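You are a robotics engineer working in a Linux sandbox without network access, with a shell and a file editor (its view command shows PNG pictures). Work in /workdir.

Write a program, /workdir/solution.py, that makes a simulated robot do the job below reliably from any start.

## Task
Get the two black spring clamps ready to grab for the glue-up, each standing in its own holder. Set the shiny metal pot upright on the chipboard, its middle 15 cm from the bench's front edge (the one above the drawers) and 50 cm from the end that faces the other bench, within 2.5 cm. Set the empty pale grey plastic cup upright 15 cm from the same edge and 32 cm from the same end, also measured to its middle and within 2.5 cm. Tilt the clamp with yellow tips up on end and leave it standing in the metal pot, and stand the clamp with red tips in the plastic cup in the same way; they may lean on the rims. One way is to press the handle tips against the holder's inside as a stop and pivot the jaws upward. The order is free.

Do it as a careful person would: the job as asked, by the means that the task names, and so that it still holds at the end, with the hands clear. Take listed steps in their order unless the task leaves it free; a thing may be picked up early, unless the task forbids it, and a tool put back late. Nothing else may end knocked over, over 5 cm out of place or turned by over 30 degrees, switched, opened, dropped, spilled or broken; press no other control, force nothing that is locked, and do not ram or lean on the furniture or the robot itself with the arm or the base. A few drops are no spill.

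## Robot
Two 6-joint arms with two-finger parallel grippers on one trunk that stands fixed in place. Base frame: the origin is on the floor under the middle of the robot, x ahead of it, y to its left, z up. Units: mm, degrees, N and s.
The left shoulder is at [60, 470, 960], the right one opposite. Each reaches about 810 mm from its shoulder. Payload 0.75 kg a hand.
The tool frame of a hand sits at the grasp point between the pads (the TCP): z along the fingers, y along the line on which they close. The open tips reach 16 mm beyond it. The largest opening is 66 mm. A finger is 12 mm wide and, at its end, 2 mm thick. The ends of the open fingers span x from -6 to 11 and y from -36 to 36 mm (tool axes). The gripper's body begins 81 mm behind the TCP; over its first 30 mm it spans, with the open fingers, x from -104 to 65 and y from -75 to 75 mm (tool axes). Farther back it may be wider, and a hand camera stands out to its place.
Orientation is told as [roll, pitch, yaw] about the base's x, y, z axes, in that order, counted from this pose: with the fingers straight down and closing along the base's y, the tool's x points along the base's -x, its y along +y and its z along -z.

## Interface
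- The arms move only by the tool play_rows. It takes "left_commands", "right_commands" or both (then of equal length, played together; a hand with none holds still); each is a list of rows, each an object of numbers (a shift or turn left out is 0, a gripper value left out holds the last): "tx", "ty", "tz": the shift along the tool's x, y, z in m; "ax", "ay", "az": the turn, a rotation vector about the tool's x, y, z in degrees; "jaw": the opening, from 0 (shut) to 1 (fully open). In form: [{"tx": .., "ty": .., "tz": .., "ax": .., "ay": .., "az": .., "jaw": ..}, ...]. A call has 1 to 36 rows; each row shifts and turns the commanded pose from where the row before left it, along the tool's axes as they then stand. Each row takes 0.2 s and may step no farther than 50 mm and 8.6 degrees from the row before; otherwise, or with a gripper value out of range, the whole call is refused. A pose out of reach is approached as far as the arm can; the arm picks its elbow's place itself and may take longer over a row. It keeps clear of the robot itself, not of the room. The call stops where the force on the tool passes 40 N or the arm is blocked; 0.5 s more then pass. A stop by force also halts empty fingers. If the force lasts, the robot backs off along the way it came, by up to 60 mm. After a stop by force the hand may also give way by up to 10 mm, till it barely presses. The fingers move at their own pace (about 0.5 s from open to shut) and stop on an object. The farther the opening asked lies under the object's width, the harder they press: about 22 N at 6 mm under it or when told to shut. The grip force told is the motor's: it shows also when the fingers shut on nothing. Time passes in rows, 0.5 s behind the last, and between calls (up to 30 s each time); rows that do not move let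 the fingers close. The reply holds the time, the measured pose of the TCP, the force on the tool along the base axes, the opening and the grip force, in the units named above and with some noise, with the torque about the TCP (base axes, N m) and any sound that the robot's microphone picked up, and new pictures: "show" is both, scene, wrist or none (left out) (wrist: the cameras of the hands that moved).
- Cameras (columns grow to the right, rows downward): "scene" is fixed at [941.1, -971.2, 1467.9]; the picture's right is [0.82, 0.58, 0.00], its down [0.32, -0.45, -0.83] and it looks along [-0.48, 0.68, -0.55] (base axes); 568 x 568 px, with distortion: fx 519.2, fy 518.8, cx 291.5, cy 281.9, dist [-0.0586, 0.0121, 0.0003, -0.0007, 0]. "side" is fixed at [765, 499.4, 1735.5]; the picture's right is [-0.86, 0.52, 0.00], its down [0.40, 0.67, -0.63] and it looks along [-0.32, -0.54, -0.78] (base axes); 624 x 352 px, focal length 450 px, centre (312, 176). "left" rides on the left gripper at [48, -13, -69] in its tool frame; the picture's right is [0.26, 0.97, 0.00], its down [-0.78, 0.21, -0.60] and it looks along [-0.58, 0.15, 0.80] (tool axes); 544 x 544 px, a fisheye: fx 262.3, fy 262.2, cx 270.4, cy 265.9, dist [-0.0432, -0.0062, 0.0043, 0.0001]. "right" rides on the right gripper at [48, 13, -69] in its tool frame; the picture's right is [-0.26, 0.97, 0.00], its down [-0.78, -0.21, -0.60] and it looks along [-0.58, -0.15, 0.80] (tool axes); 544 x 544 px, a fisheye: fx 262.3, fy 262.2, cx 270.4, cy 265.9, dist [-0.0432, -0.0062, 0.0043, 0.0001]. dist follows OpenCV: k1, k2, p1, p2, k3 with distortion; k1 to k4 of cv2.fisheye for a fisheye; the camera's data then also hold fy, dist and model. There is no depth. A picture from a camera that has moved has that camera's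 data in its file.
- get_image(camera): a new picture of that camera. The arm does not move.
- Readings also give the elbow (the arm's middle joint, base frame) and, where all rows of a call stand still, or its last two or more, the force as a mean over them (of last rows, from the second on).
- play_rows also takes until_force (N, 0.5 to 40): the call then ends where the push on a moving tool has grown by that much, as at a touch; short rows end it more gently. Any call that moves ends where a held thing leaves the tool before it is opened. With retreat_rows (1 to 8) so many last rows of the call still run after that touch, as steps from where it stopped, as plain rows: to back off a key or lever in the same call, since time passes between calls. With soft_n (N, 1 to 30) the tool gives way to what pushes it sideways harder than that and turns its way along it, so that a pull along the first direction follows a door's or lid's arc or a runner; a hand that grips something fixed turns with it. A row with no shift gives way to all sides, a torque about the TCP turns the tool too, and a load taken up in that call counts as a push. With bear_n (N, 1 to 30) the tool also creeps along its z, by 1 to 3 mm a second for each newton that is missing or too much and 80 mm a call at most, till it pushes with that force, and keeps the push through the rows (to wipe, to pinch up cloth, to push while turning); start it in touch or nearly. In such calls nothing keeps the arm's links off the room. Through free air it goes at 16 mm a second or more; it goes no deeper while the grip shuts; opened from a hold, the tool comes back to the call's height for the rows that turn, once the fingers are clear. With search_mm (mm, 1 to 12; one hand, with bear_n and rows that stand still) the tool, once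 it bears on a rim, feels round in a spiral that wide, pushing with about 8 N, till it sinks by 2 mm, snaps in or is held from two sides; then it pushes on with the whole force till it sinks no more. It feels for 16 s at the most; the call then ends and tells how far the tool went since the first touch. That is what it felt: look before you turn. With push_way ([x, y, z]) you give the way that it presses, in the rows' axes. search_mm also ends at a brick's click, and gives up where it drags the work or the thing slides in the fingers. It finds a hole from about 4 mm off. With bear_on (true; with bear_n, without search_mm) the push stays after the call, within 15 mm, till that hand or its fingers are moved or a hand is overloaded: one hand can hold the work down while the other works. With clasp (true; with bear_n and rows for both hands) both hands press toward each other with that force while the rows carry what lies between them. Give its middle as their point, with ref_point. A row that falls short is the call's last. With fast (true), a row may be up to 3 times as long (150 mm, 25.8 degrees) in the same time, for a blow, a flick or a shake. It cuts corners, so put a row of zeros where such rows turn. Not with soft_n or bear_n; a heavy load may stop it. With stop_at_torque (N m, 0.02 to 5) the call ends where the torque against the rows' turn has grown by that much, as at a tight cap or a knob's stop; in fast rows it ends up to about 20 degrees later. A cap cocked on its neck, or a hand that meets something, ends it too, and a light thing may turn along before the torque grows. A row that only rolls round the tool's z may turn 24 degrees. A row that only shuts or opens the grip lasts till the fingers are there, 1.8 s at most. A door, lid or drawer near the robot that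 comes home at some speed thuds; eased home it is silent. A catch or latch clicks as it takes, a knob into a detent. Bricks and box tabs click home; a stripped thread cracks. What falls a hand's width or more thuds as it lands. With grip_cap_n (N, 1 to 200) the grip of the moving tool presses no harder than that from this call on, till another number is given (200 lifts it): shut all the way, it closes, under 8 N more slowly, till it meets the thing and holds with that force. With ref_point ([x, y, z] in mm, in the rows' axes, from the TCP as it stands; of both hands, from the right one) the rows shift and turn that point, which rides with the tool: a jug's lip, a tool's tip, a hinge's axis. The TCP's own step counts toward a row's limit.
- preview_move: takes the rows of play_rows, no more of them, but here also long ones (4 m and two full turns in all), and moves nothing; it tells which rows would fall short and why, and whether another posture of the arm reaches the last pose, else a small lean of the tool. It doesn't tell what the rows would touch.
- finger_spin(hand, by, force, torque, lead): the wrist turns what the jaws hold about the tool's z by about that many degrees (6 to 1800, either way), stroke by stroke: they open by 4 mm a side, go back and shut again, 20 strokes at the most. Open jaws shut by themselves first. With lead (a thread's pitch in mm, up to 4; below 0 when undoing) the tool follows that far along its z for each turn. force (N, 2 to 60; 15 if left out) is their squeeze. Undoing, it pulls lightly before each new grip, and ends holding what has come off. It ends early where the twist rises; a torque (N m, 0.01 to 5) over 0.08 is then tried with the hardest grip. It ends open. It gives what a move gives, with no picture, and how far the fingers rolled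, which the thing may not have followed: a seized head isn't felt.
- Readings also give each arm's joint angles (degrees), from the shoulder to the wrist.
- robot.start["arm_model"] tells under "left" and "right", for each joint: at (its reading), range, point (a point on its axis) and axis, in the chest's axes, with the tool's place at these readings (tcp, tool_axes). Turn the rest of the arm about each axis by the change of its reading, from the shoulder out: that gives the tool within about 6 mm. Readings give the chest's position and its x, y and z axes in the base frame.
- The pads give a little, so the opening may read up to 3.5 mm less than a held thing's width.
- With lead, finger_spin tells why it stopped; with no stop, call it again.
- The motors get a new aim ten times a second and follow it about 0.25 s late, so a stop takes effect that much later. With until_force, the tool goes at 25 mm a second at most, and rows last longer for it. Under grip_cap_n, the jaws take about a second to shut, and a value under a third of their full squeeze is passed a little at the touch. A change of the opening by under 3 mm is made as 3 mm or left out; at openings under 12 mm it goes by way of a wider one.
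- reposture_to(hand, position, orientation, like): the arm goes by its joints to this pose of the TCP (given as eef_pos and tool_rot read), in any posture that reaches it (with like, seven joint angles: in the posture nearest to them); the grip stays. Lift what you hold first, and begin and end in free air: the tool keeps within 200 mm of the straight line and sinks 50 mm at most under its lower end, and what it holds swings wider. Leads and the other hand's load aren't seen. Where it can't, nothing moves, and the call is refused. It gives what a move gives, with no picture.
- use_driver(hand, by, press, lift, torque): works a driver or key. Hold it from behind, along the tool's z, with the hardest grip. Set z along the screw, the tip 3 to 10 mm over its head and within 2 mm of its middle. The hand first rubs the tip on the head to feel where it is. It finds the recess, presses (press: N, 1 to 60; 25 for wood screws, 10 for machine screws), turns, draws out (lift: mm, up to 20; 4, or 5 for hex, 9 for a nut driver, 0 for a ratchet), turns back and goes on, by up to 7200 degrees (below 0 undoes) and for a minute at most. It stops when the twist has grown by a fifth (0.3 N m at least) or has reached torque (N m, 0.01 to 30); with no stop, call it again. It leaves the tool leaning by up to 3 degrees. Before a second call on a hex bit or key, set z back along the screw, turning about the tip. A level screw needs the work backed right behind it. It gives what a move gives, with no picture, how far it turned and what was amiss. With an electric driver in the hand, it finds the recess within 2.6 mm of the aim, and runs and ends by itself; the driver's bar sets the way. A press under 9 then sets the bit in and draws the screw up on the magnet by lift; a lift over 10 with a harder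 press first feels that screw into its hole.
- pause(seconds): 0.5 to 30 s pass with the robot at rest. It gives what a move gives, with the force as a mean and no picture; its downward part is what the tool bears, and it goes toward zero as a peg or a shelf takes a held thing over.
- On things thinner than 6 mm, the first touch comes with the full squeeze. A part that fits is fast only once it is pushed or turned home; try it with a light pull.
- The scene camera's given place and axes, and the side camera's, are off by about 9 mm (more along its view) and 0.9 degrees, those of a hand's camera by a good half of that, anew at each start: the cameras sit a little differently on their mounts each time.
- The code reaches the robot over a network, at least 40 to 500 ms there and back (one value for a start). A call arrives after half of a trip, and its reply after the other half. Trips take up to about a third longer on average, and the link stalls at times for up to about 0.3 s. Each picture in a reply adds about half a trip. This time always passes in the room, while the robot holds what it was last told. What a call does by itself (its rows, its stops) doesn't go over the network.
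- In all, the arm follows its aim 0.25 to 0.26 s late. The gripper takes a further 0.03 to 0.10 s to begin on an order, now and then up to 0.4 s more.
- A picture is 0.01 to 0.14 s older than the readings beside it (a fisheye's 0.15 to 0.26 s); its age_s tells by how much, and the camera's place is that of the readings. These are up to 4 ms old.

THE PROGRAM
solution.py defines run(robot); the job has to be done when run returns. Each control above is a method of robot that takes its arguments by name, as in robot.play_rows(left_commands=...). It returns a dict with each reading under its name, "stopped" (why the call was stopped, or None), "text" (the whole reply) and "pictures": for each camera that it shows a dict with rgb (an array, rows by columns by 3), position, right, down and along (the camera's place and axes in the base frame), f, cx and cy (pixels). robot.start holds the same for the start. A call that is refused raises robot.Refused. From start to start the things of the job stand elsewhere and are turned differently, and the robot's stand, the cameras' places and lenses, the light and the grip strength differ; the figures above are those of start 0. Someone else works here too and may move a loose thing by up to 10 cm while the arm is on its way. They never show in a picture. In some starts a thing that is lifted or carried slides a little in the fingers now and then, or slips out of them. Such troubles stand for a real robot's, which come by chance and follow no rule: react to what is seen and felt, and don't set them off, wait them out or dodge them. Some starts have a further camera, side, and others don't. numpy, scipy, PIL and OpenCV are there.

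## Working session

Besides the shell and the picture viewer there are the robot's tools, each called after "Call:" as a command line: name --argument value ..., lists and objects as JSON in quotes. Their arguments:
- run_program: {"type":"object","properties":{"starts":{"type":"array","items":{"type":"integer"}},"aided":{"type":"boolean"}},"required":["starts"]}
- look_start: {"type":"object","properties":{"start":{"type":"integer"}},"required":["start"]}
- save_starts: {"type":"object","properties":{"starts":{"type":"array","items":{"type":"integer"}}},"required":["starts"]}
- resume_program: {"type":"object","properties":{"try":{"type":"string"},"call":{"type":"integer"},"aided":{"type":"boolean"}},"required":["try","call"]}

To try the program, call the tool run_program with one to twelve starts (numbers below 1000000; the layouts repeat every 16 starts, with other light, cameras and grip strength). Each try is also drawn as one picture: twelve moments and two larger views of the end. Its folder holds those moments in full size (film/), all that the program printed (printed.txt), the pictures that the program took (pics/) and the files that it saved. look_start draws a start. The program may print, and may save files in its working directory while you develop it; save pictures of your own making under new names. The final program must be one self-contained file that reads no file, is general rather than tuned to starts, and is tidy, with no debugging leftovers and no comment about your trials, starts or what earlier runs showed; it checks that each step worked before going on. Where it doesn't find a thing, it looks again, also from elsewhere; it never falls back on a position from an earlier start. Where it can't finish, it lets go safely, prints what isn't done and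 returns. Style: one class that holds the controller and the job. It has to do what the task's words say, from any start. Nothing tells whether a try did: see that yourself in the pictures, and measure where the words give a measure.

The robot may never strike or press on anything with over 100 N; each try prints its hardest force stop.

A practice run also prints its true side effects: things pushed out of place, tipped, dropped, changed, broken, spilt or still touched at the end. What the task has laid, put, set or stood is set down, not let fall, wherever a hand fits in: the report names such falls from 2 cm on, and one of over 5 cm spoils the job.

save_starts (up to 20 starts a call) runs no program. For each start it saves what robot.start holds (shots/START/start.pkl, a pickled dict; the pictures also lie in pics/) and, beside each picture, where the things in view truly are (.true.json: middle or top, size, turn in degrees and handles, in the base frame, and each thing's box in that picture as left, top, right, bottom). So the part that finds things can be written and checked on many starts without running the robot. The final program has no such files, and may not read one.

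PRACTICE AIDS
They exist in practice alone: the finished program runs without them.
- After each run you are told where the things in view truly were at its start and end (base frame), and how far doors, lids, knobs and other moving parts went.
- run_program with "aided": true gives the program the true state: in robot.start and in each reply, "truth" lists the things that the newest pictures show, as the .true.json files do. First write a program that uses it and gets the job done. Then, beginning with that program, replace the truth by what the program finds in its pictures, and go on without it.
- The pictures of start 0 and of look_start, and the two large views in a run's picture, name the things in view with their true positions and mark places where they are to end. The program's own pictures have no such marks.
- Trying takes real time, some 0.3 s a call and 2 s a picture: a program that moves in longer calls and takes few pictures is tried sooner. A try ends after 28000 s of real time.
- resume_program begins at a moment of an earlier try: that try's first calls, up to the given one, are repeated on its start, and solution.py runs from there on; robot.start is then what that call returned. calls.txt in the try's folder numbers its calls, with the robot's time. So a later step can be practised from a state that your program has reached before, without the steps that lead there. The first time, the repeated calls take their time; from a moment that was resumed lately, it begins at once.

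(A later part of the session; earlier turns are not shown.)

View /tmp/m_scene_0.png

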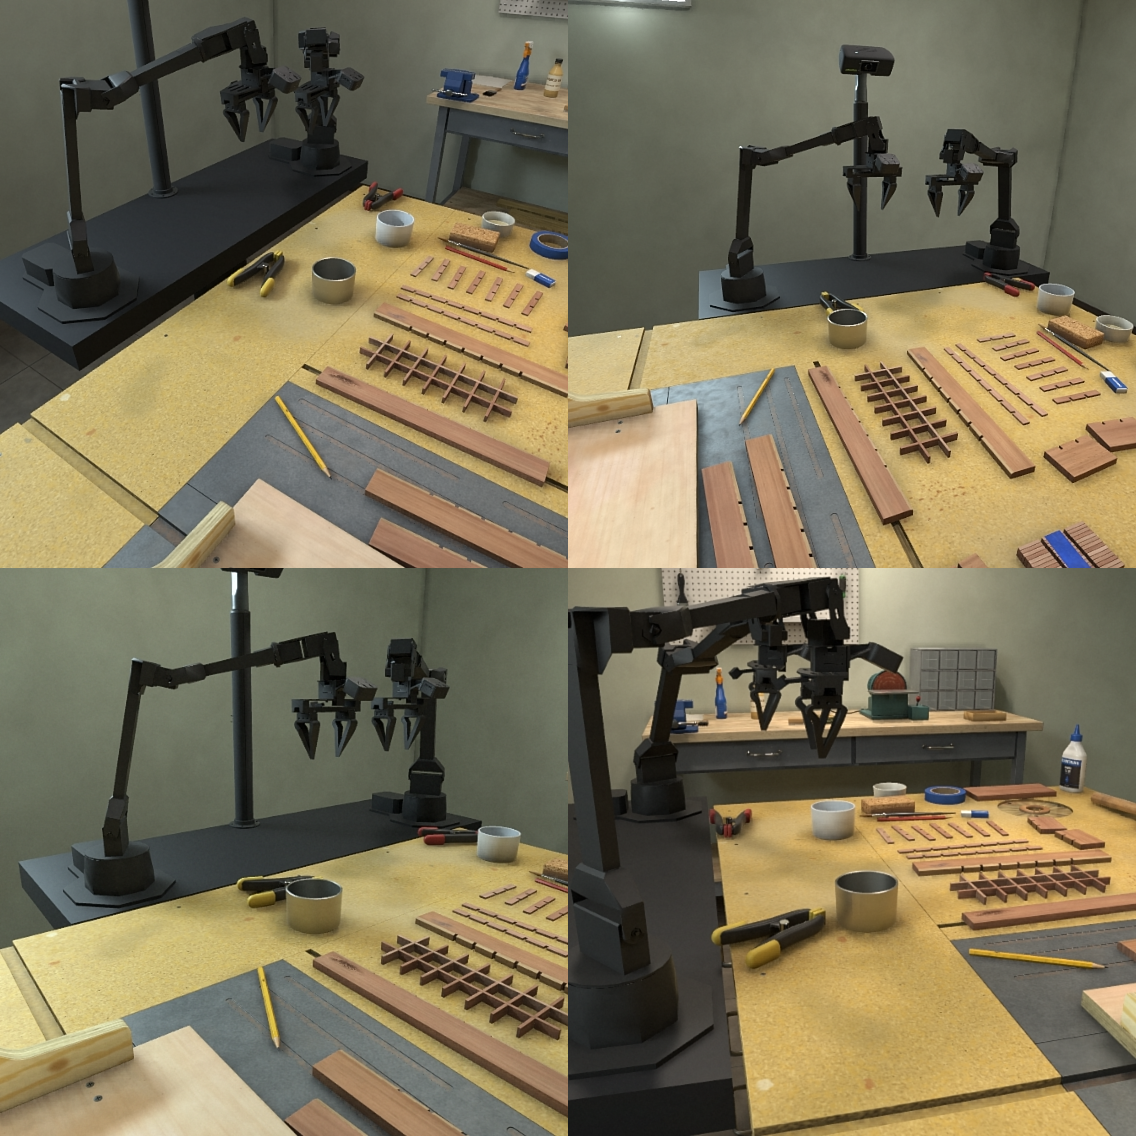

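View /tmp/m_scene_1.png

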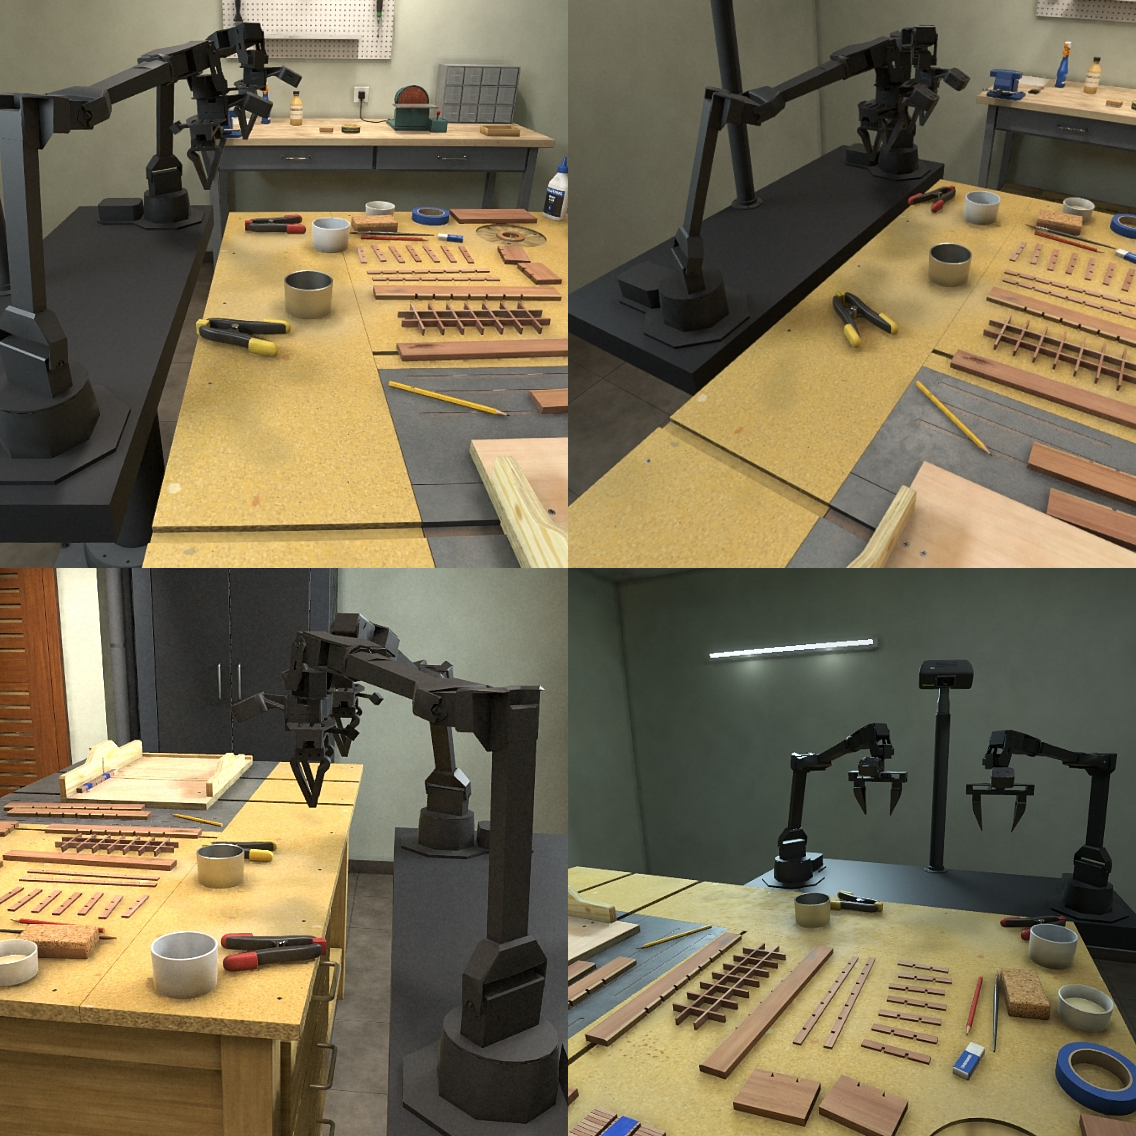

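View /tmp/m_right_0.png

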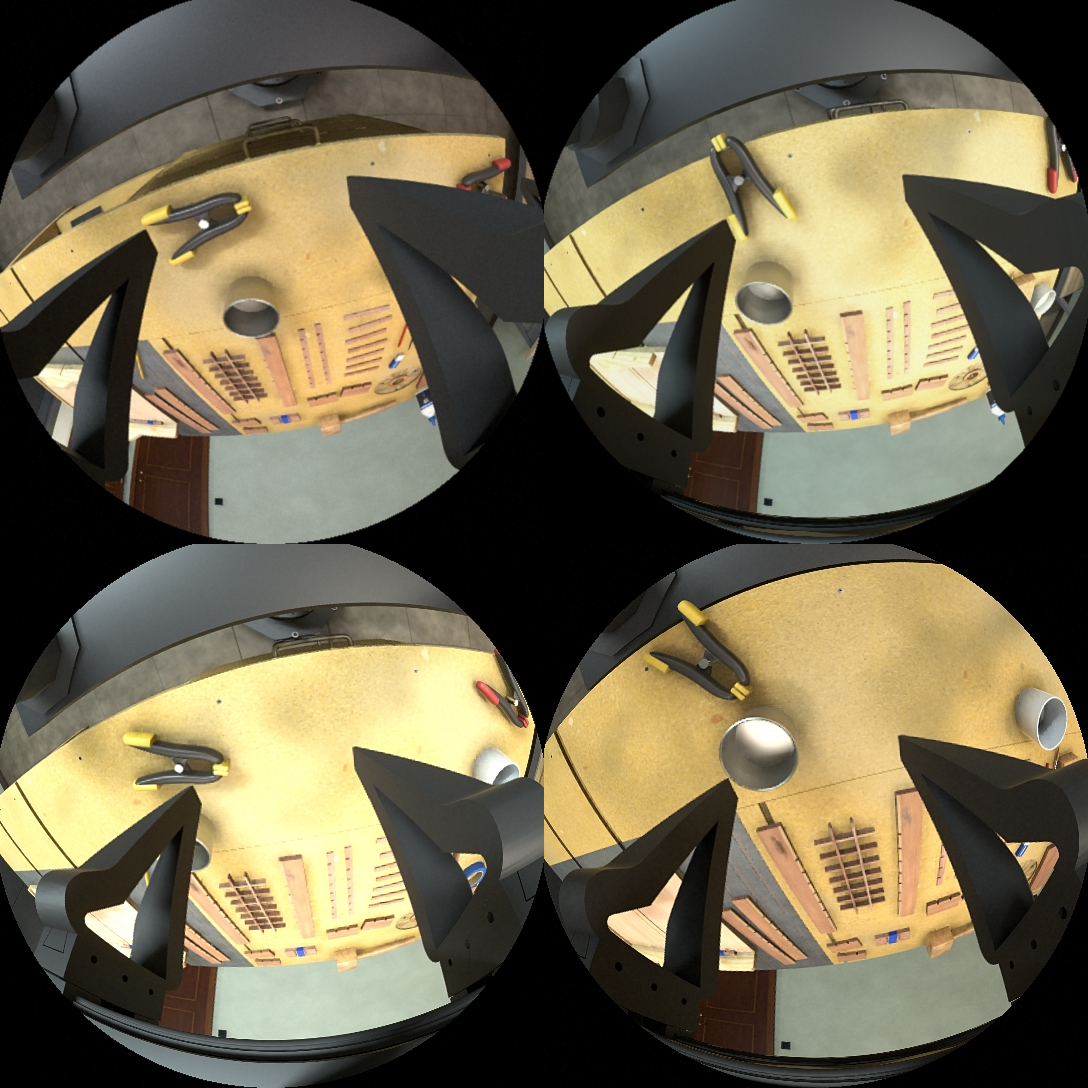

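View /tmp/m_left_0.png

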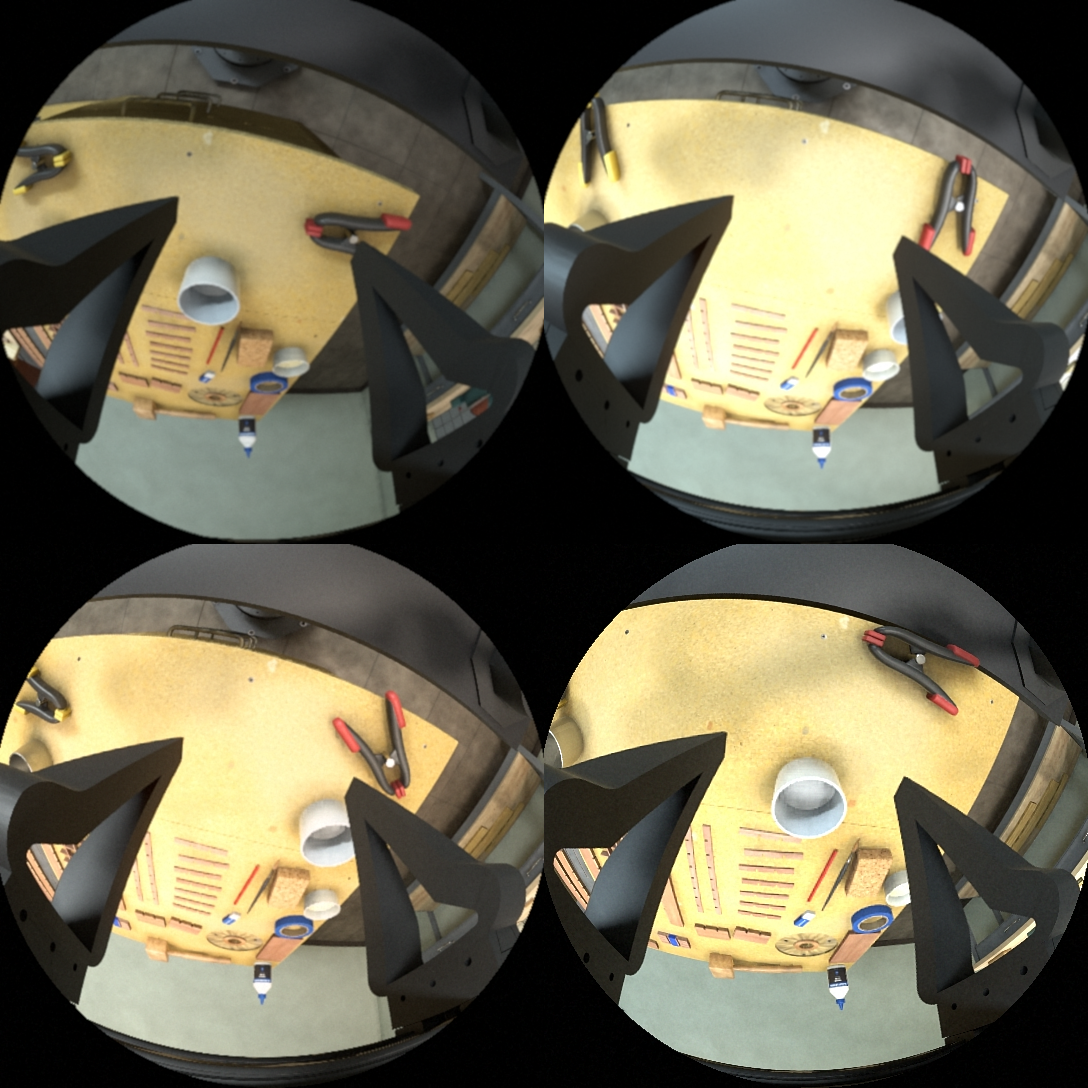

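```bash
mkdir -p /workdir/dev; cd /workdir; cat > dev/cam.py <<'E'
import numpy as np, cv2, json, pickle, glob
def project(p, P):
    P=np.atleast_2d(np.asarray(P,float))
    R=np.array([p['right'],p['down'],p['along']],float)
    c=(P-np.asarray(p['position'],float))@R.T
    f=p['f']; fy=p.get('fy',f); m=p.get('model')
    if m=='fisheye':
        r=np.hypot(c[:,0],c[:,1]); th=np.arctan2(r,c[:,2]); k=p['dist']
        d=th*(1+k[0]*th**2+k[1]*th**4+k[2]*th**6+k[3]*th**8)/np.maximum(r,1e-9)
        x,y=c[:,0]*d,c[:,1]*d
    else:
        x,y=c[:,0]/c[:,2],c[:,1]/c[:,2]
        if m=='radial':
            k1,k2,p1,p2,k3=p['dist']; r2=x*x+y*y; g=1+k1*r2+k2*r2**2+k3*r2**3
            x,y=x*g+2*p1*x*y+p2*(r2+2*x*x), y*g+p1*(r2+2*y*y)+2*p2*x*y
    return np.stack([f*x+p['cx'],fy*y+p['cy']],1)
def ortho(p,x0,x1,y0,y1,z,s=1.0):
    xs=np.arange(x1,x0,-1/s); ys=np.arange(y1,y0,-1/s)
    X,Y=np.meshgrid(xs,ys,indexing='ij')
    uv=project(p,np.stack([X.ravel(),Y.ravel(),np.full(X.size,z)],1)).reshape(*X.shape,2).astype(np.float32)
    return cv2.remap(p['rgb'],uv[...,0],uv[...,1],cv2.INTER_CUBIC)
def load(i):
    s=pickle.load(open(f'/workdir/shots/{i}/start.pkl','rb'))
    seen={}
    for f in glob.glob(f'/workdir/shots/{i}/pics/*.true.json'):
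        for t in json.load(open(f))['things']:
            seen[(t['name'],tuple(t.get('centre',t.get('top'))))]=t
    T={}
    for t in seen.values():
        n=t['name']
        if n=='spring clamp': n='yellow' if t['centre'][1]<0 else 'red'
        T[{'oil pot':'pot','mixing cup':'cup','chipboard outfeed':'board'}.get(n,n)]=t
    return s,T
E
python3 -c "
import sys; sys.path.insert(0,'dev')
from cam import *
from PIL import Image
ims=[]
for i,c in ((0,'side'),(5,'side'),(15,'side'),(6,'scene')):
    s,T=load(i); b=T['board']['top']
    o=ortho(s['pictures'][c],b[0]-250,b[0]+250,b[1]-400,b[1]+650,860,0.55).copy()
    def px(x,y): return (int((b[1]+650-y)*.55),int((b[0]+250-x)*.55))
    cv2.line(o,px(b[0]-145,b[1]+555),px(b[0]-145,b[1]-400),(255,0,255),1)
    cv2.line(o,px(b[0]-145,b[1]+555),px(b[0]+250,b[1]+555),(255,0,255),1)
    ims.append(o)
Image.fromarray(np.vstack([np.hstack(ims[:2]),np.hstack(ims[2:])])).save('/tmp/a.png')
s,T=load(3)
a=Image.fromarray(s['pictures']['right']['rgb']).crop((80,40,280,260)).resize((600,660),Image.BICUBIC)
b=Image.fromarray(s['pictures']['scene']['rgb']).crop((130,220,350,420)).resize((660,600),Image.BICUBIC)
im=Image.new('RGB',(1260,660)); im.paste(a,(0,0)); im.paste(b,(600,0)); im.save('/tmp/b.png')
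"
```

```text
(no output)
```

View /tmp/a.png

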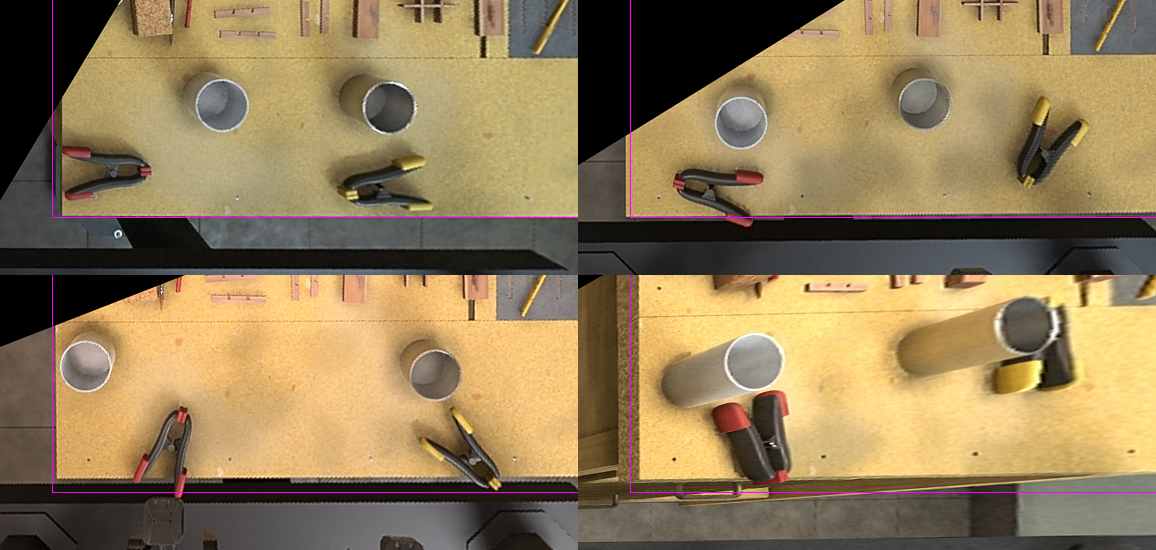

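View /tmp/b.png

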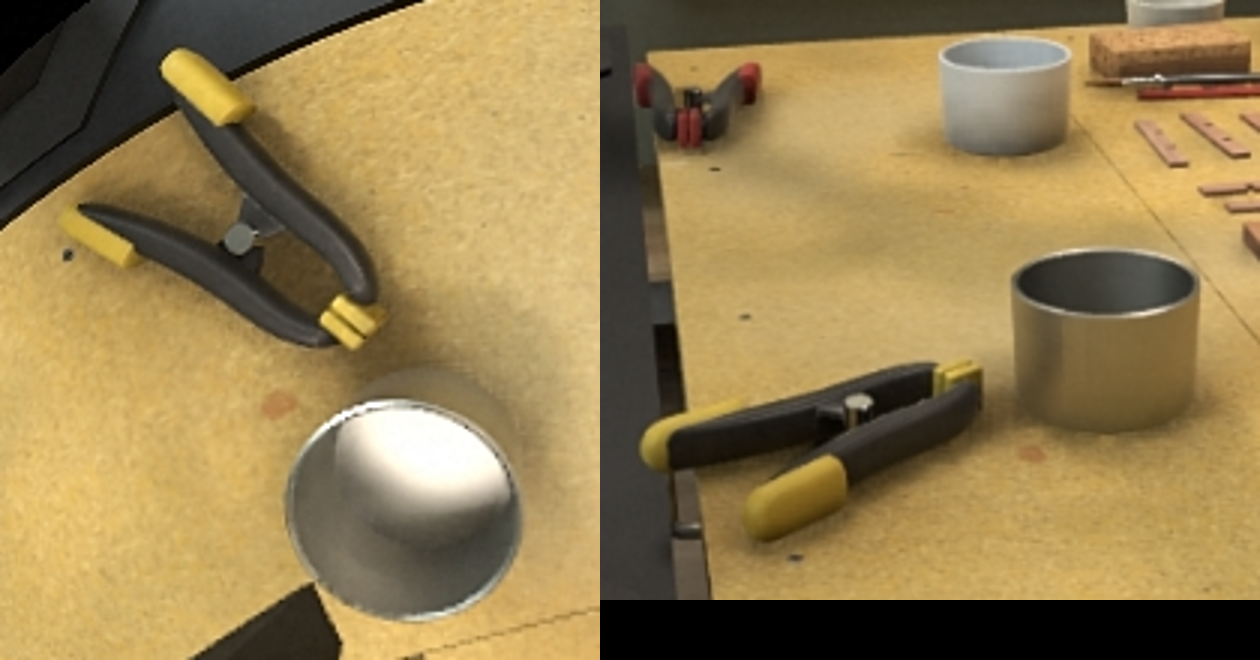

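```bash
cd /workdir; cat > solution.py <<'E'
import numpy as np, pickle, os
from scipy.spatial.transform import Rotation as Rot
R0=np.diag([-1.,1,-1])
def rot(rpy): return Rot.from_euler('xyz',rpy,degrees=True).as_matrix()@R0
class C:
    def __init__(s,robot):
        s.r=robot; s.last=robot.start; s.log=[]
        s.cmd={h:s.pose(h) for h in('left','right')}
    def pose(s,h): return np.array(s.last[h+'_eef_pos'],float), rot(s.last[h+'_tool_rot'])
    def move(s,h,p,R,jaw=None,step=25,show='none',still=0,**kw):
        p0,Ra=s.cmd[h]; p=np.array(p,float)
        rv=Rot.from_matrix(Ra.T@R).as_rotvec()
        n=int(max(1,np.ceil(np.linalg.norm(p-p0)/step),np.ceil(np.degrees(np.linalg.norm(rv))/7)))
        rows=[]; Rc=Ra
        for i in range(n):
            t=Rc.T@(p-p0)/n/1000; a=np.degrees(rv)/n
            row=dict(tx=t[0],ty=t[1],tz=t[2],ax=a[0],ay=a[1],az=a[2])
            if jaw is not None: row['jaw']=jaw
            rows.append({k:float(v) for k,v in row.items()}); Rc=Rc@Rot.from_rotvec(rv/n).as_matrix()
        rows+=[{'tx':0.0}]*still
        s.last=s.r.play_rows(**{h+'_commands':rows},show=show,**kw); s.cmd[h]=(p,R)
        pm,Rm=s.pose(h)
        print(h,'cmd',p.round(1),'err',(pm-p).round(1),np.degrees(Rot.from_matrix(Rm@R.T).as_rotvec()).round(1),s.last['stopped'],s.last[h+'_wrist_force'],s.last['time'])
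        s.log.append(s.last)
def run(robot):
    print(os.getcwd(), os.path.exists('/workdir/dev/cam.py'))
    print(robot.start.keys())
    c=C(robot); c.log.append(robot.start)
    T=robot.start['truth']; print(T)
    T=T['things'] if isinstance(T,dict) else T
    cl=[t for t in T if t['name']=='spring clamp' and t['centre'][1]<0][0]
    pot=[t for t in T if t['name']=='oil pot'][0]
    x,y,_=cl['centre']
    for i in range(3): c.move('right',*c.cmd['right'])
    print(c.last['text'])
    c.move('right',[x-30,y,1050],rot([0,0,0]),show='wrist',still=2)
    print(c.last['text'])
    for i in range(2): c.move('right',*c.cmd['right'])
    c.move('right',[x-20,y,1000],rot([0,30,0]),show='both',still=2)
    c.move('right',[x-20,y,960],rot([0,30,0]),show='both',still=2)
    c.move('right',[x-20,y,930],rot([0,30,0]),show='both',still=2)
    c.move('right',[x-20,y,980],rot([0,30,0]),show='wrist',still=2)
    x,y,_=pot['centre']
    c.move('right',[x-20,y,1000],rot([0,30,0]),show='both',still=2)
    c.move('right',[x-20,y,960],rot([0,30,0]),show='both',still=2)
    c.move('right',[x-20,y,960],rot([0,30,0]),jaw=0,show='both',still=4)
    c.move('right',[x-20,y,1060],rot([0,0,0]),jaw=0.5,show='both',still=4)
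    print(robot.preview_move(right_commands=[{'tx':-0.8}]))
    pickle.dump(c.log,open('log.pkl','wb'))
E
```

```text
(no output)
```

Call:
run_program --starts '[5]' --aided true

```text
start 5: the program ran to its end; ended at 25 s after 15 calls; force stops 0; side effects: none; picture: runs/002_start5/film.png
truly, at the start (base frame, mm): oil pot middle [466.0, -124.0, 890.0], turned -3.0 degrees; chipboard outfeed top [385.0, -155.0, 860.0], turned 90.0 degrees; mixing cup middle [436.0, 191.0, 890.0], turned 24.0 degrees; spring clamp middle [357.0, -374.0, 873.0], turned 149.0 degrees; spring clamp middle [274.0, 243.0, 872.0], turned 75.0 degrees; short lattice strip middle [572.0, 63.0, 862.0], turned 88.0 degrees; short lattice strip middle [613.0, 73.0, 862.0], turned 94.0 degrees; sanding block middle [630.0, 245.0, 875.0], turned -174.0 degrees
truly, at the end (base frame, mm): oil pot middle [466.0, -124.0, 890.0], turned -3.0 degrees; chipboard outfeed top [385.0, -155.0, 860.0], turned 90.0 degrees; mixing cup middle [436.0, 191.0, 890.0], turned 24.0 degrees; spring clamp middle [357.0, -374.0, 873.0], turned 149.0 degrees; spring clamp middle [274.0, 243.0, 872.0], turned 75.0 degrees; short lattice strip middle [626.0, -260.0, 867.0], turned 90.0 degrees; short lattice strip middle [661.0, -260.0, 867.0], turned 90.0 degrees; short lattice strip middle [572.0, 63.0, 862.0], turned 88.0 degrees; short lattice strip middle [695.0, -260.0, 867.0], turned 90.0 degrees; long lattice strip middle [710.0, -78.0, 862.0], turned 179.0 degrees; short lattice strip middle [613.0, 73.0, 862.0], turned 94.0 degrees; long lattice strip middle [704.0, -38.0, 862.0], turned -178.0 degrees; long lattice strip middle [730.0, -243.0, 867.0], turned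 180.0 degrees; short lattice strip middle [730.0, -260.0, 867.0], turned 90.0 degrees; smudged stile middle [750.0, -155.0, 866.0], turned -92.0 degrees; short lattice strip middle [654.0, 64.0, 862.0], turned 94.0 degrees
arm is stretched; short by 743.0 mm and 0.0 degrees; no clear posture reaches the last pose from here)', 'truth': [{'name': 'oil pot', 'centre': [466.0, -124.0, 890.0], 'size': [90.0, 88.0, 60.0], 'yaw': -3.0, 'tilt': 0, 'foot_top_z': [860.0, 920.0]}, {'name': 'chipboard outfeed', 'top': [385.0, -155.0, 860.0], 'size': [1060.0, 270.0], 'yaw': 90.0}, {'name': 'mixing cup', 'centre': [436.0, 191.0, 890.0], 'size': [90.0, 88.0, 60.0], 'yaw': 24.0, 'tilt': 0, 'foot_top_z': [860.0, 920.0]}, {'name': 'spring clamp', 'centre': [357.0, -374.0, 873.0], 'size': [152.0, 43.0, 23.0], 'yaw': 149.0, 'tilt': 2, 'foot_top_z': [860.0, 886.0], 'handles': [[399.0, -373.0, 872.0]]}, {'name': 'spring clamp', 'centre': [274.0, 243.0, 872.0], 'size': [152.0, 43.0, 23.0], 'yaw': 75.0, 'tilt': 2, 'foot_top_z': [859.0, 885.0], 'handles': [[286.0, 202.0, 872.0]]}, {'name': 'short lattice strip', 'centre': [626.0, -260.0, 867.0], 'size': [100.0, 4.0, 13.0], 'yaw': 90.0, 'tilt': 0, 'foot_top_z': [860.0, 874.0]}, {'name': 'short lattice strip', 'centre': [661.0, -260.0, 867.0], 'size': [100.0, 4.0, 13.0], 'yaw': 90.0, 'tilt': 0, 'foot_top_z': [860.0, 874.0]}, {'name': 'short lattice strip', 'centre': [572.0, 63.0, 862.0], 'size': [100.0, 4.0, 13.0], 'yaw': 88.0, 'tilt': 90, 'foot_top_z': [860.0, 864.0]}, {'name': 'short lattice strip', 'centre': [695.0, -260.0, 867.0], 'size': [100.0, 4.0, 13.0], 'yaw': 90.0, 'tilt': 0, 'foot_top_z': [860.0, 874.0]}, {'name': 'long lattice strip', 'centre': [710.0, -78.0, 862.0], 'size': [270.0, 4.0, 14.0], 'yaw': 179.0, 'tilt': 90, 'foot_top_z':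 [860.0, 864.0]}, {'name': 'short lattice strip', 'centre': [613.0, 73.0, 862.0], 'size': [100.0, 4.0, 13.0], 'yaw': 94.0, 'tilt': 90, 'foot_top_z': [860.0, 864.0]}, {'name': 'long lattice strip', 'centre': [704.0, -38.0, 862.0], 'size': [270.0, 4.0, 14.0], 'yaw': -178.0, 'tilt': 90, 'foot_top_z': [860.0, 864.0]}, {'name': 'long lattice strip', 'centre': [730.0, -243.0, 867.0], 'size': [270.0, 4.0, 14.0], 'yaw': 180.0, 'tilt': 0, 'foot_top_z': [860.0, 874.0]}, {'name': 'short lattice strip', 'centre': [730.0, -260.0, 867.0], 'size': [100.0, 4.0, 13.0], 'yaw': 90.0, 'tilt': 0, 'foot_top_z': [860.0, 874.0]}, {'name': 'smudged stile', 'centre': [750.0, -155.0, 866.0], 'size': [42.0, 366.0, 12.0], 'yaw': -92.0, 'tilt': 0, 'foot_top_z': [860.0, 872.0]}, {'name': 'short lattice strip', 'centre': [654.0, 64.0, 862.0], 'size': [100.0, 4.0, 13.0], 'yaw': 94.0, 'tilt': 90, 'foot_top_z': [860.0, 864.0]}], 'pictures': {}}
```

```bash
cd /workdir; ls runs/002_start5 runs/002_start5/pics; cut -c1-420 runs/002_start5/printed.txt; head -5 runs/002_start5/calls.txt | cut -c1-200
```

```text
runs/002_start5:
calls.txt
film
film.png
log.pkl
pics
printed.txt
solution.py

runs/002_start5/pics:
000_left.json
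000_left.png
000_right.json
000_right.png
000_scene.json
000_scene.png
000_side.json
000_side.png
004_right.json
004_right.png
008_right.json
008_right.png
008_scene.json
008_scene.png
009_right.json
009_right.png
009_scene.json
009_scene.png
010_right.json
010_right.png
010_scene.json
010_scene.png
011_right.json
011_right.png
012_right.json
012_right.png
012_scene.json
012_scene.png
013_right.json
013_right.png
013_scene.json
013_scene.png
014_right.json
014_right.png
014_scene.json
014_scene.png
015_right.json
015_right.png
015_scene.json
015_scene.png
/workdir/runs/002_start5 True
dict_keys(['stopped', 'text', 'time', 'left_eef_pos', 'left_tool_rot', 'left_wrist_force', 'left_wrist_torque', 'left_grip_width', 'left_finger_force', 'left_joint angles', 'left_elbow', 'right_eef_pos', 'right_tool_rot', 'right_wrist_force', 'right_wrist_torque', 'right_grip_width', 'right_finger_force', 'right_joint angles', 'right_elbow', 'chest position', 'chest axes', 'truth', 'pictures', 'arm_model'])
[{'name': 'oil pot', 'centre': [466.0, -124.0, 890.0], 'size': [90.0, 88.0, 60.0], 'yaw': -3.0, 'tilt': 0, 'foot_top_z': [860.0, 920.0]}, {'name': 'chipboard outfeed', 'top': [385.0, -155.0, 860.0], 'size': [1060.0, 270.0], 'yaw': 90.0}, {'name': 'mixing cup', 'centre': [436.0, 191.0, 890.0], 'size': [90.0, 88.0, 60.0], 'yaw': 24.0, 'tilt': 0, 'foot_top_z': [860.0, 920.0]}, {'name': 'spring clamp', 'centre': [357.0, 
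right cmd [ 275.5  -90.7 1106. ] err [ 0.  -0.1  0.1] [0. 0. 0.] None [-4.9, -9.5, -9.0] 0.8
right cmd [ 275.5  -90.7 1106. ] err [0.  0.  0.3] [0. 0. 0.] None [-4.6, -9.5, -7.5] 1.8
right cmd [ 275.5  -90.7 1106. ] err [0.1 0.  0.4] [0. 0. 0.] None [-4.4, -8.3, -7.1] 2.7
time: 2.7
left_eef_pos: [266.1, 116.7, 1106.5]
left_tool_rot: [0.7, 0.4, 0.0]
left_wrist_force: [-4.2, 6.6, -7.1]
left_mean force: [-4.4, 7.2, -6.76]
left_wrist_torque: [-0.26, -0.2, 0.02]
left_grip_width: 66.0
left_finger_force: 0.1
left_joint angles: [59.7, 11.6, 0.0, 66.0, 0.0, 103.1, 59.7]
left_elbow: [119.9, 367.1, 1241.9]
right_eef_pos: [275.6, -90.7, 1106.4]
right_tool_rot: [-0.5, 0.4, 0.0]
right_wrist_force: [-4.4, -8.3, -7.1]
right_mean force: [-4.72, -8.12, -7.18]
right_wrist_torque: [0.34, -0.13, 0.0]
right_grip_width: 66.0
right_finger_force: 0.1
right_joint angles: [60.3, 17.9, 0.0, 56.8, 0.1, 105.9, 60.3]
right_elbow: [134.0, -339.8, 1227.1]
right joints allow a turn about the tool's z of: [110.0, -230.0]
chest position: [-0.1, -0.1, 960.1]
chest axes: [[1.0, 0.0, 0.0], [0.0, 1.0, 0.0], [0.0, 0.0, 1.0]]
right cmd [ 327. -374. 1050.] err [ 1.2  0.5 -2.6] [ 0.1  1.  -0.1] None [12.0, 5.0, 5.7] 6.2
time: 6.2
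left_eef_pos: [266.3, 116.4, 1106.7]
left_tool_rot: [0.6, 0.3, 0.0]
left_wrist_force: [-2.9, 5.7, -5.1]
left_mean force: [-2.84, 5.17, -4.77]
left_wrist_torque: [-0.26, -0.17, -0.01]
left_grip_width: 66.0
left_finger_force: 0.0
left_joint angles: [59.7, 11.7, 0.0, 65.9, 0.0, 103.2, 59.7]
left_elbow: [119.9, 367.1, 1241.9]
right_eef_pos: [328.2, -373.5, 1047.4]
right_tool_rot: [0.1, 1.0, -0.1]
right_wrist_force: [12.0, 5.0, 5.7]
right_mean force: [12.01, 5.14, 5.72]
right_wrist_torque: [-0.25, 0.37, -0.07]
right_grip_width: 66.0
right_finger_force: 0.1
right_joint angles: [19.5, -13.4, 0.0, 106.9, 0.5, 87.3, 19.6]
right_elbow: [49.1, -474.1, 1266.0]
right joints allow a turn about the tool's z of: [150.0, -190.0]
chest position: [-0.1, -0.1, 960.1]
chest axes: [[1.0, 0.0, 0.0], [0.0, 1.0, 0.0], [0.0, 0.0, 1.0]]
right cmd [ 327. -374. 1050.] err [ 1.1  0.4 -2.7] [ 0.1  1.  -0.1] None [11.1, 6.1, 6.1] 7.2
right cmd [ 327. -374. 1050.] err [ 1.   0.4 -2.8] [ 0.1  1.  -0.1] None [10.4, 5.5, 4.6] 8.1
right cmd [ 337. -374. 1000.] err [-2.4  0.  -0.1] [ 0.6 -0.2 -0. ] None [-12.3, -1.1, -3.4] 10.3
right cmd [ 337. -374.  960.] err [1.6 0.9 3.4] [ 0.9 -0.5 -0.1] None [2.1, 0.8, 6.7] 12.0
right cmd [ 337. -374.  930.] err [0.8 0.9 3.2] [ 1.  -0.4 -0.2] None [1.7, 0.8, 5.8] 13.7
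right cmd [ 337. -374.  980.] err [-1.8 -0.3 -8.6] [ 0.3  1.6 -0. ] None [-0.8, -0.7, -8.4] 15.4
right cmd [ 446. -124. 1000.] err [-12.  -36.4  -7.6] [ 0.9 -0.7 -0.6] None [-31.1, -18.3, -13.5] 18.2
right cmd [ 446. -124.  960.] err [-12.9 -36.4 -20.4] [-0.7  1.8 -0.3] None [30.0, 18.9, 2.5] 20.0
right cmd [ 446. -124.  960.] err [-13.  -36.8 -20.6] [-0.7  1.6 -0.2] None [28.4, 17.7, 1.2] 22.3
right cmd [ 446. -124. 1060.] err [-12.7 -35.7 -15.9] [-0.6  1.4 -0.1] None [14.2, 11.3, 4.0] 25.0
{'stopped': None, 'text': 'right hand would fall short: row 1 (row 1: the arm is stretched; short by 743.0 mm and 0.0 degrees; no clear posture reaches the last pose from here)', 'right hand would fall short': 'row 1 (row 1: the arm is stretched; short by 743.0 mm and 0.0 degrees; no clear posture reaches the last pose from here)', 'truth': [{'name': 'oil pot', 'centre': [466.0, -124.0, 890.0], 'size': [90.0, 88.0, 6
1 0.8 s play_rows
2 1.8 s play_rows
3 2.7 s play_rows
4 6.2 s play_rows
5 7.2 s play_rows
```

```bash
cd /workdir; python3 -c "
import pickle
L=pickle.load(open('runs/002_start5/log.pkl','rb'))
for i in range(7,15):
    print(i,L[i]['right_joint angles'],[l for l in L[i]['text'].split('\n') if not l.startswith(('left_','right_','chest','time'))])
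from PIL import Image
im=Image.new('RGB',(544*3,544*2))
for j,k in enumerate(['008_right','009_right','010_right','012_right','014_right','010_scene']):
    im.paste(Image.open(f'runs/002_start5/pics/{k}.png'),((j%3)*544,(j//3)*544))
im.save('/tmp/a.png')
"
```

```text
7 [14.1, 7.0, 0.0, 97.9, 7.7, 103.9, 13.9] ["right joints allow a turn about the tool's z of: [160.0, -180.0]"]
8 [14.0, 9.7, 0.0, 101.5, 7.7, 97.4, 12.8] ["right joints allow a turn about the tool's z of: [160.0, -180.0]"]
9 [14.0, 11.9, 0.0, 104.8, 7.7, 92.0, 12.2] ["right joints allow a turn about the tool's z of: [160.0, -180.0]"]
10 [14.0, 9.9, 0.0, 100.4, 7.7, 100.4, 13.2] ["right joints allow a turn about the tool's z of: [160.0, -180.0]"]
11 [32.9, 50.0, 0.0, 28.5, 20.1, 124.5, 41.4] ['right hand out of reach, approached as far as the arm can: row 10 (row 10: joint 5 at its end (1 is at the shoulder); short by 15.0 mm and 0.0 degrees)', "right joints allow a turn about the tool's z of: [130.0, -210.0]"]
12 [33.0, 51.0, 0.0, 37.8, 18.5, 117.7, 38.3] ["right joints allow a turn about the tool's z of: [130.0, -210.0]"]
13 [33.0, 50.7, 0.0, 38.3, 18.3, 117.4, 38.0] ["right joints allow a turn about the tool's z of: [130.0, -210.0]"]
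14 [39.6, 28.2, 0.0, 52.7, 0.4, 100.6, 39.7] ["right joints allow a turn about the tool's z of: [130.0, -210.0]"]
```

View /tmp/a.png

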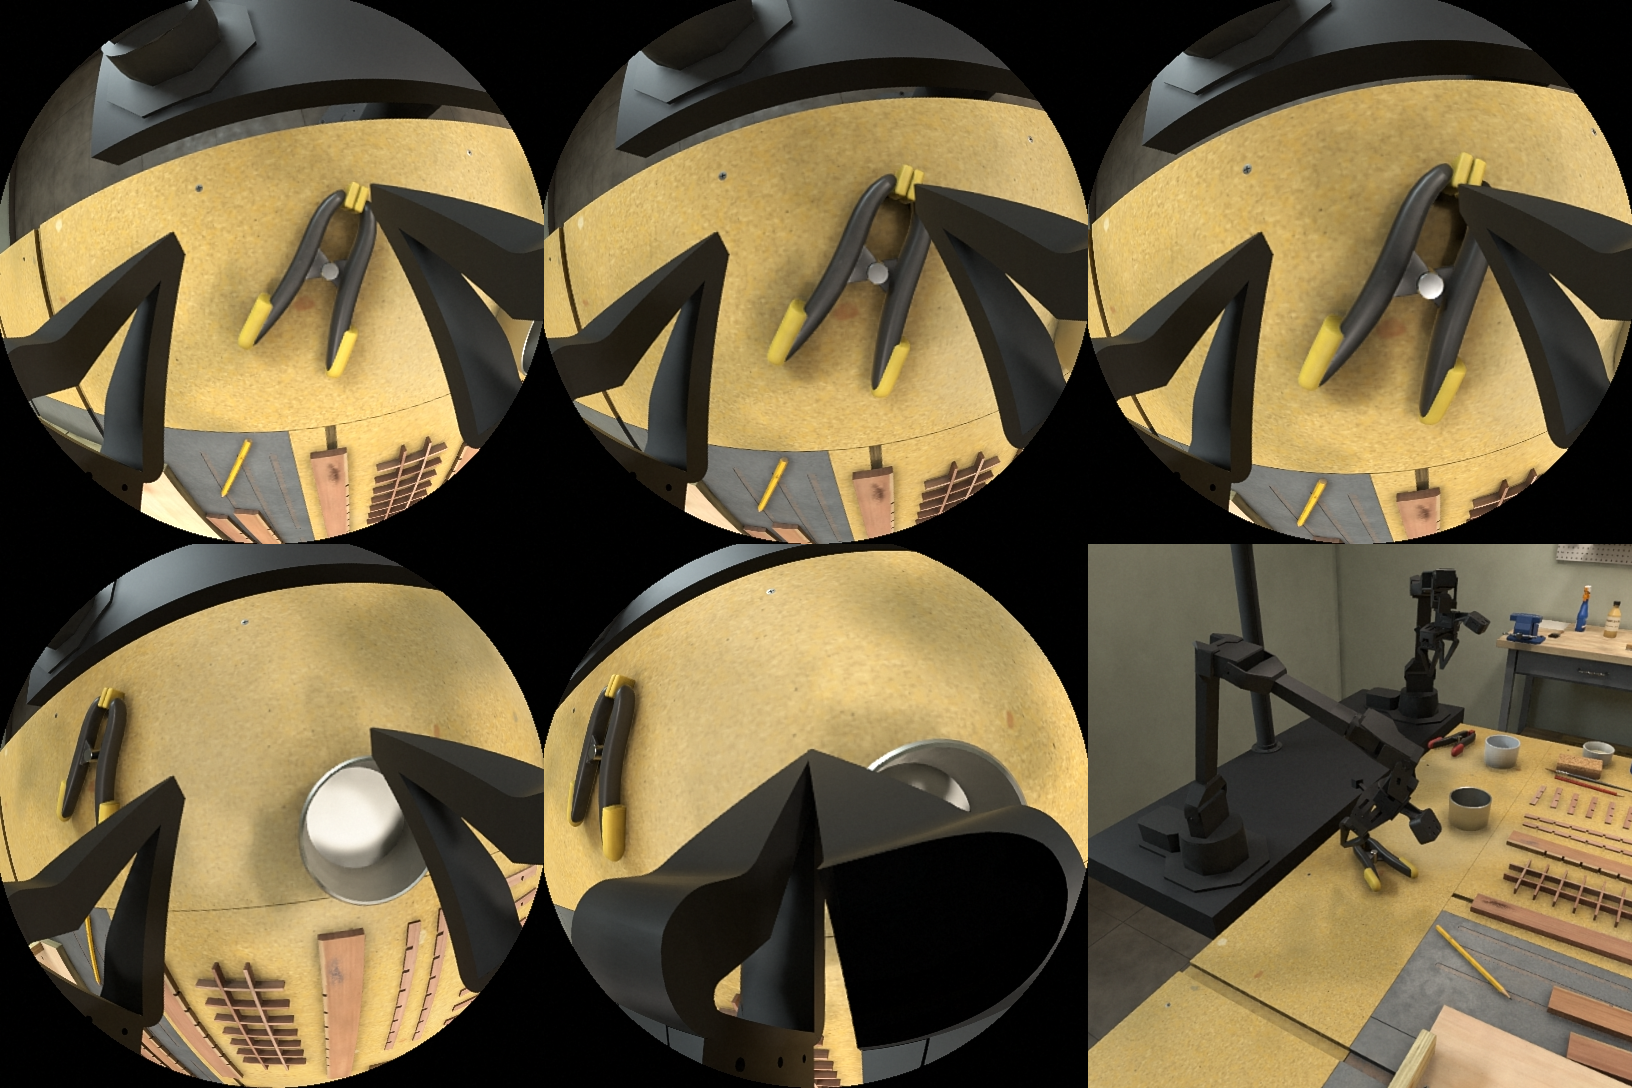

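```bash
cd /workdir; python3 -c "
import sys; sys.path.insert(0,'dev')
from cam import *
from PIL import Image
L=pickle.load(open('runs/002_start5/log.pkl','rb'))
ims=[]
for i in (4,7,9):
    p=L[i]['pictures']['right']
    o=ortho(p,270,470,-450,-250,873,2.5).copy()
    def px(x,y): return (int((-250-y)*2.5),int((470-x)*2.5))
    a=np.radians(149); u=np.array([np.cos(a),np.sin(a)]); v=np.array([-u[1],u[0]]); c=np.array([357,-374])
    pts=[px(*(c+u*76*i+v*21.5*j)) for i,j in((1,1),(1,-1),(-1,-1),(-1,1))]
    cv2.polylines(o,[np.array(pts)],True,(255,0,255),1); cv2.circle(o,px(399,-373),3,(0,255,0))
    ims.append(o)
Image.fromarray(np.hstack(ims)).save('/tmp/a.png')
"
```

```text
(no output)
```

View /tmp/a.png

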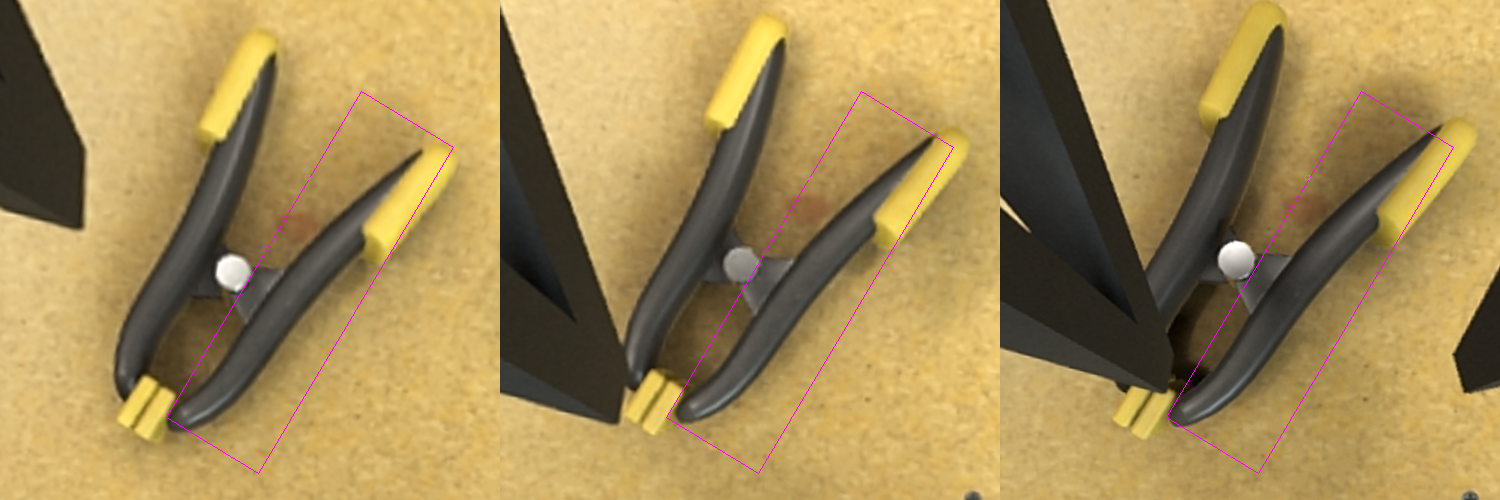

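```bash
cd /workdir; python3 -c "
import sys; sys.path.insert(0,'dev')
from cam import *
from PIL import Image
rows=[]
for i in (0,2,3,7):
    s,T=load(i); b=T['board']['top']; r=[]
    for c in('left','right'):
        p=s['pictures'][c]; y=p['position'][1]
        o=ortho(p,b[0]-170,b[0]+200,y-300,y+300,860,1.0)
        g=np.log(o.astype(np.float32).sum(2)+30)
        h=cv2.GaussianBlur(g,(0,0),1.2)-cv2.GaussianBlur(g,(0,0),5)
        r.append(np.clip(128+h*4000,0,255).astype(np.uint8))
    rows.append(np.hstack(r))
Image.fromarray(np.vstack(rows)).save('/tmp/a.png')
"
```

```text
(no output)
```

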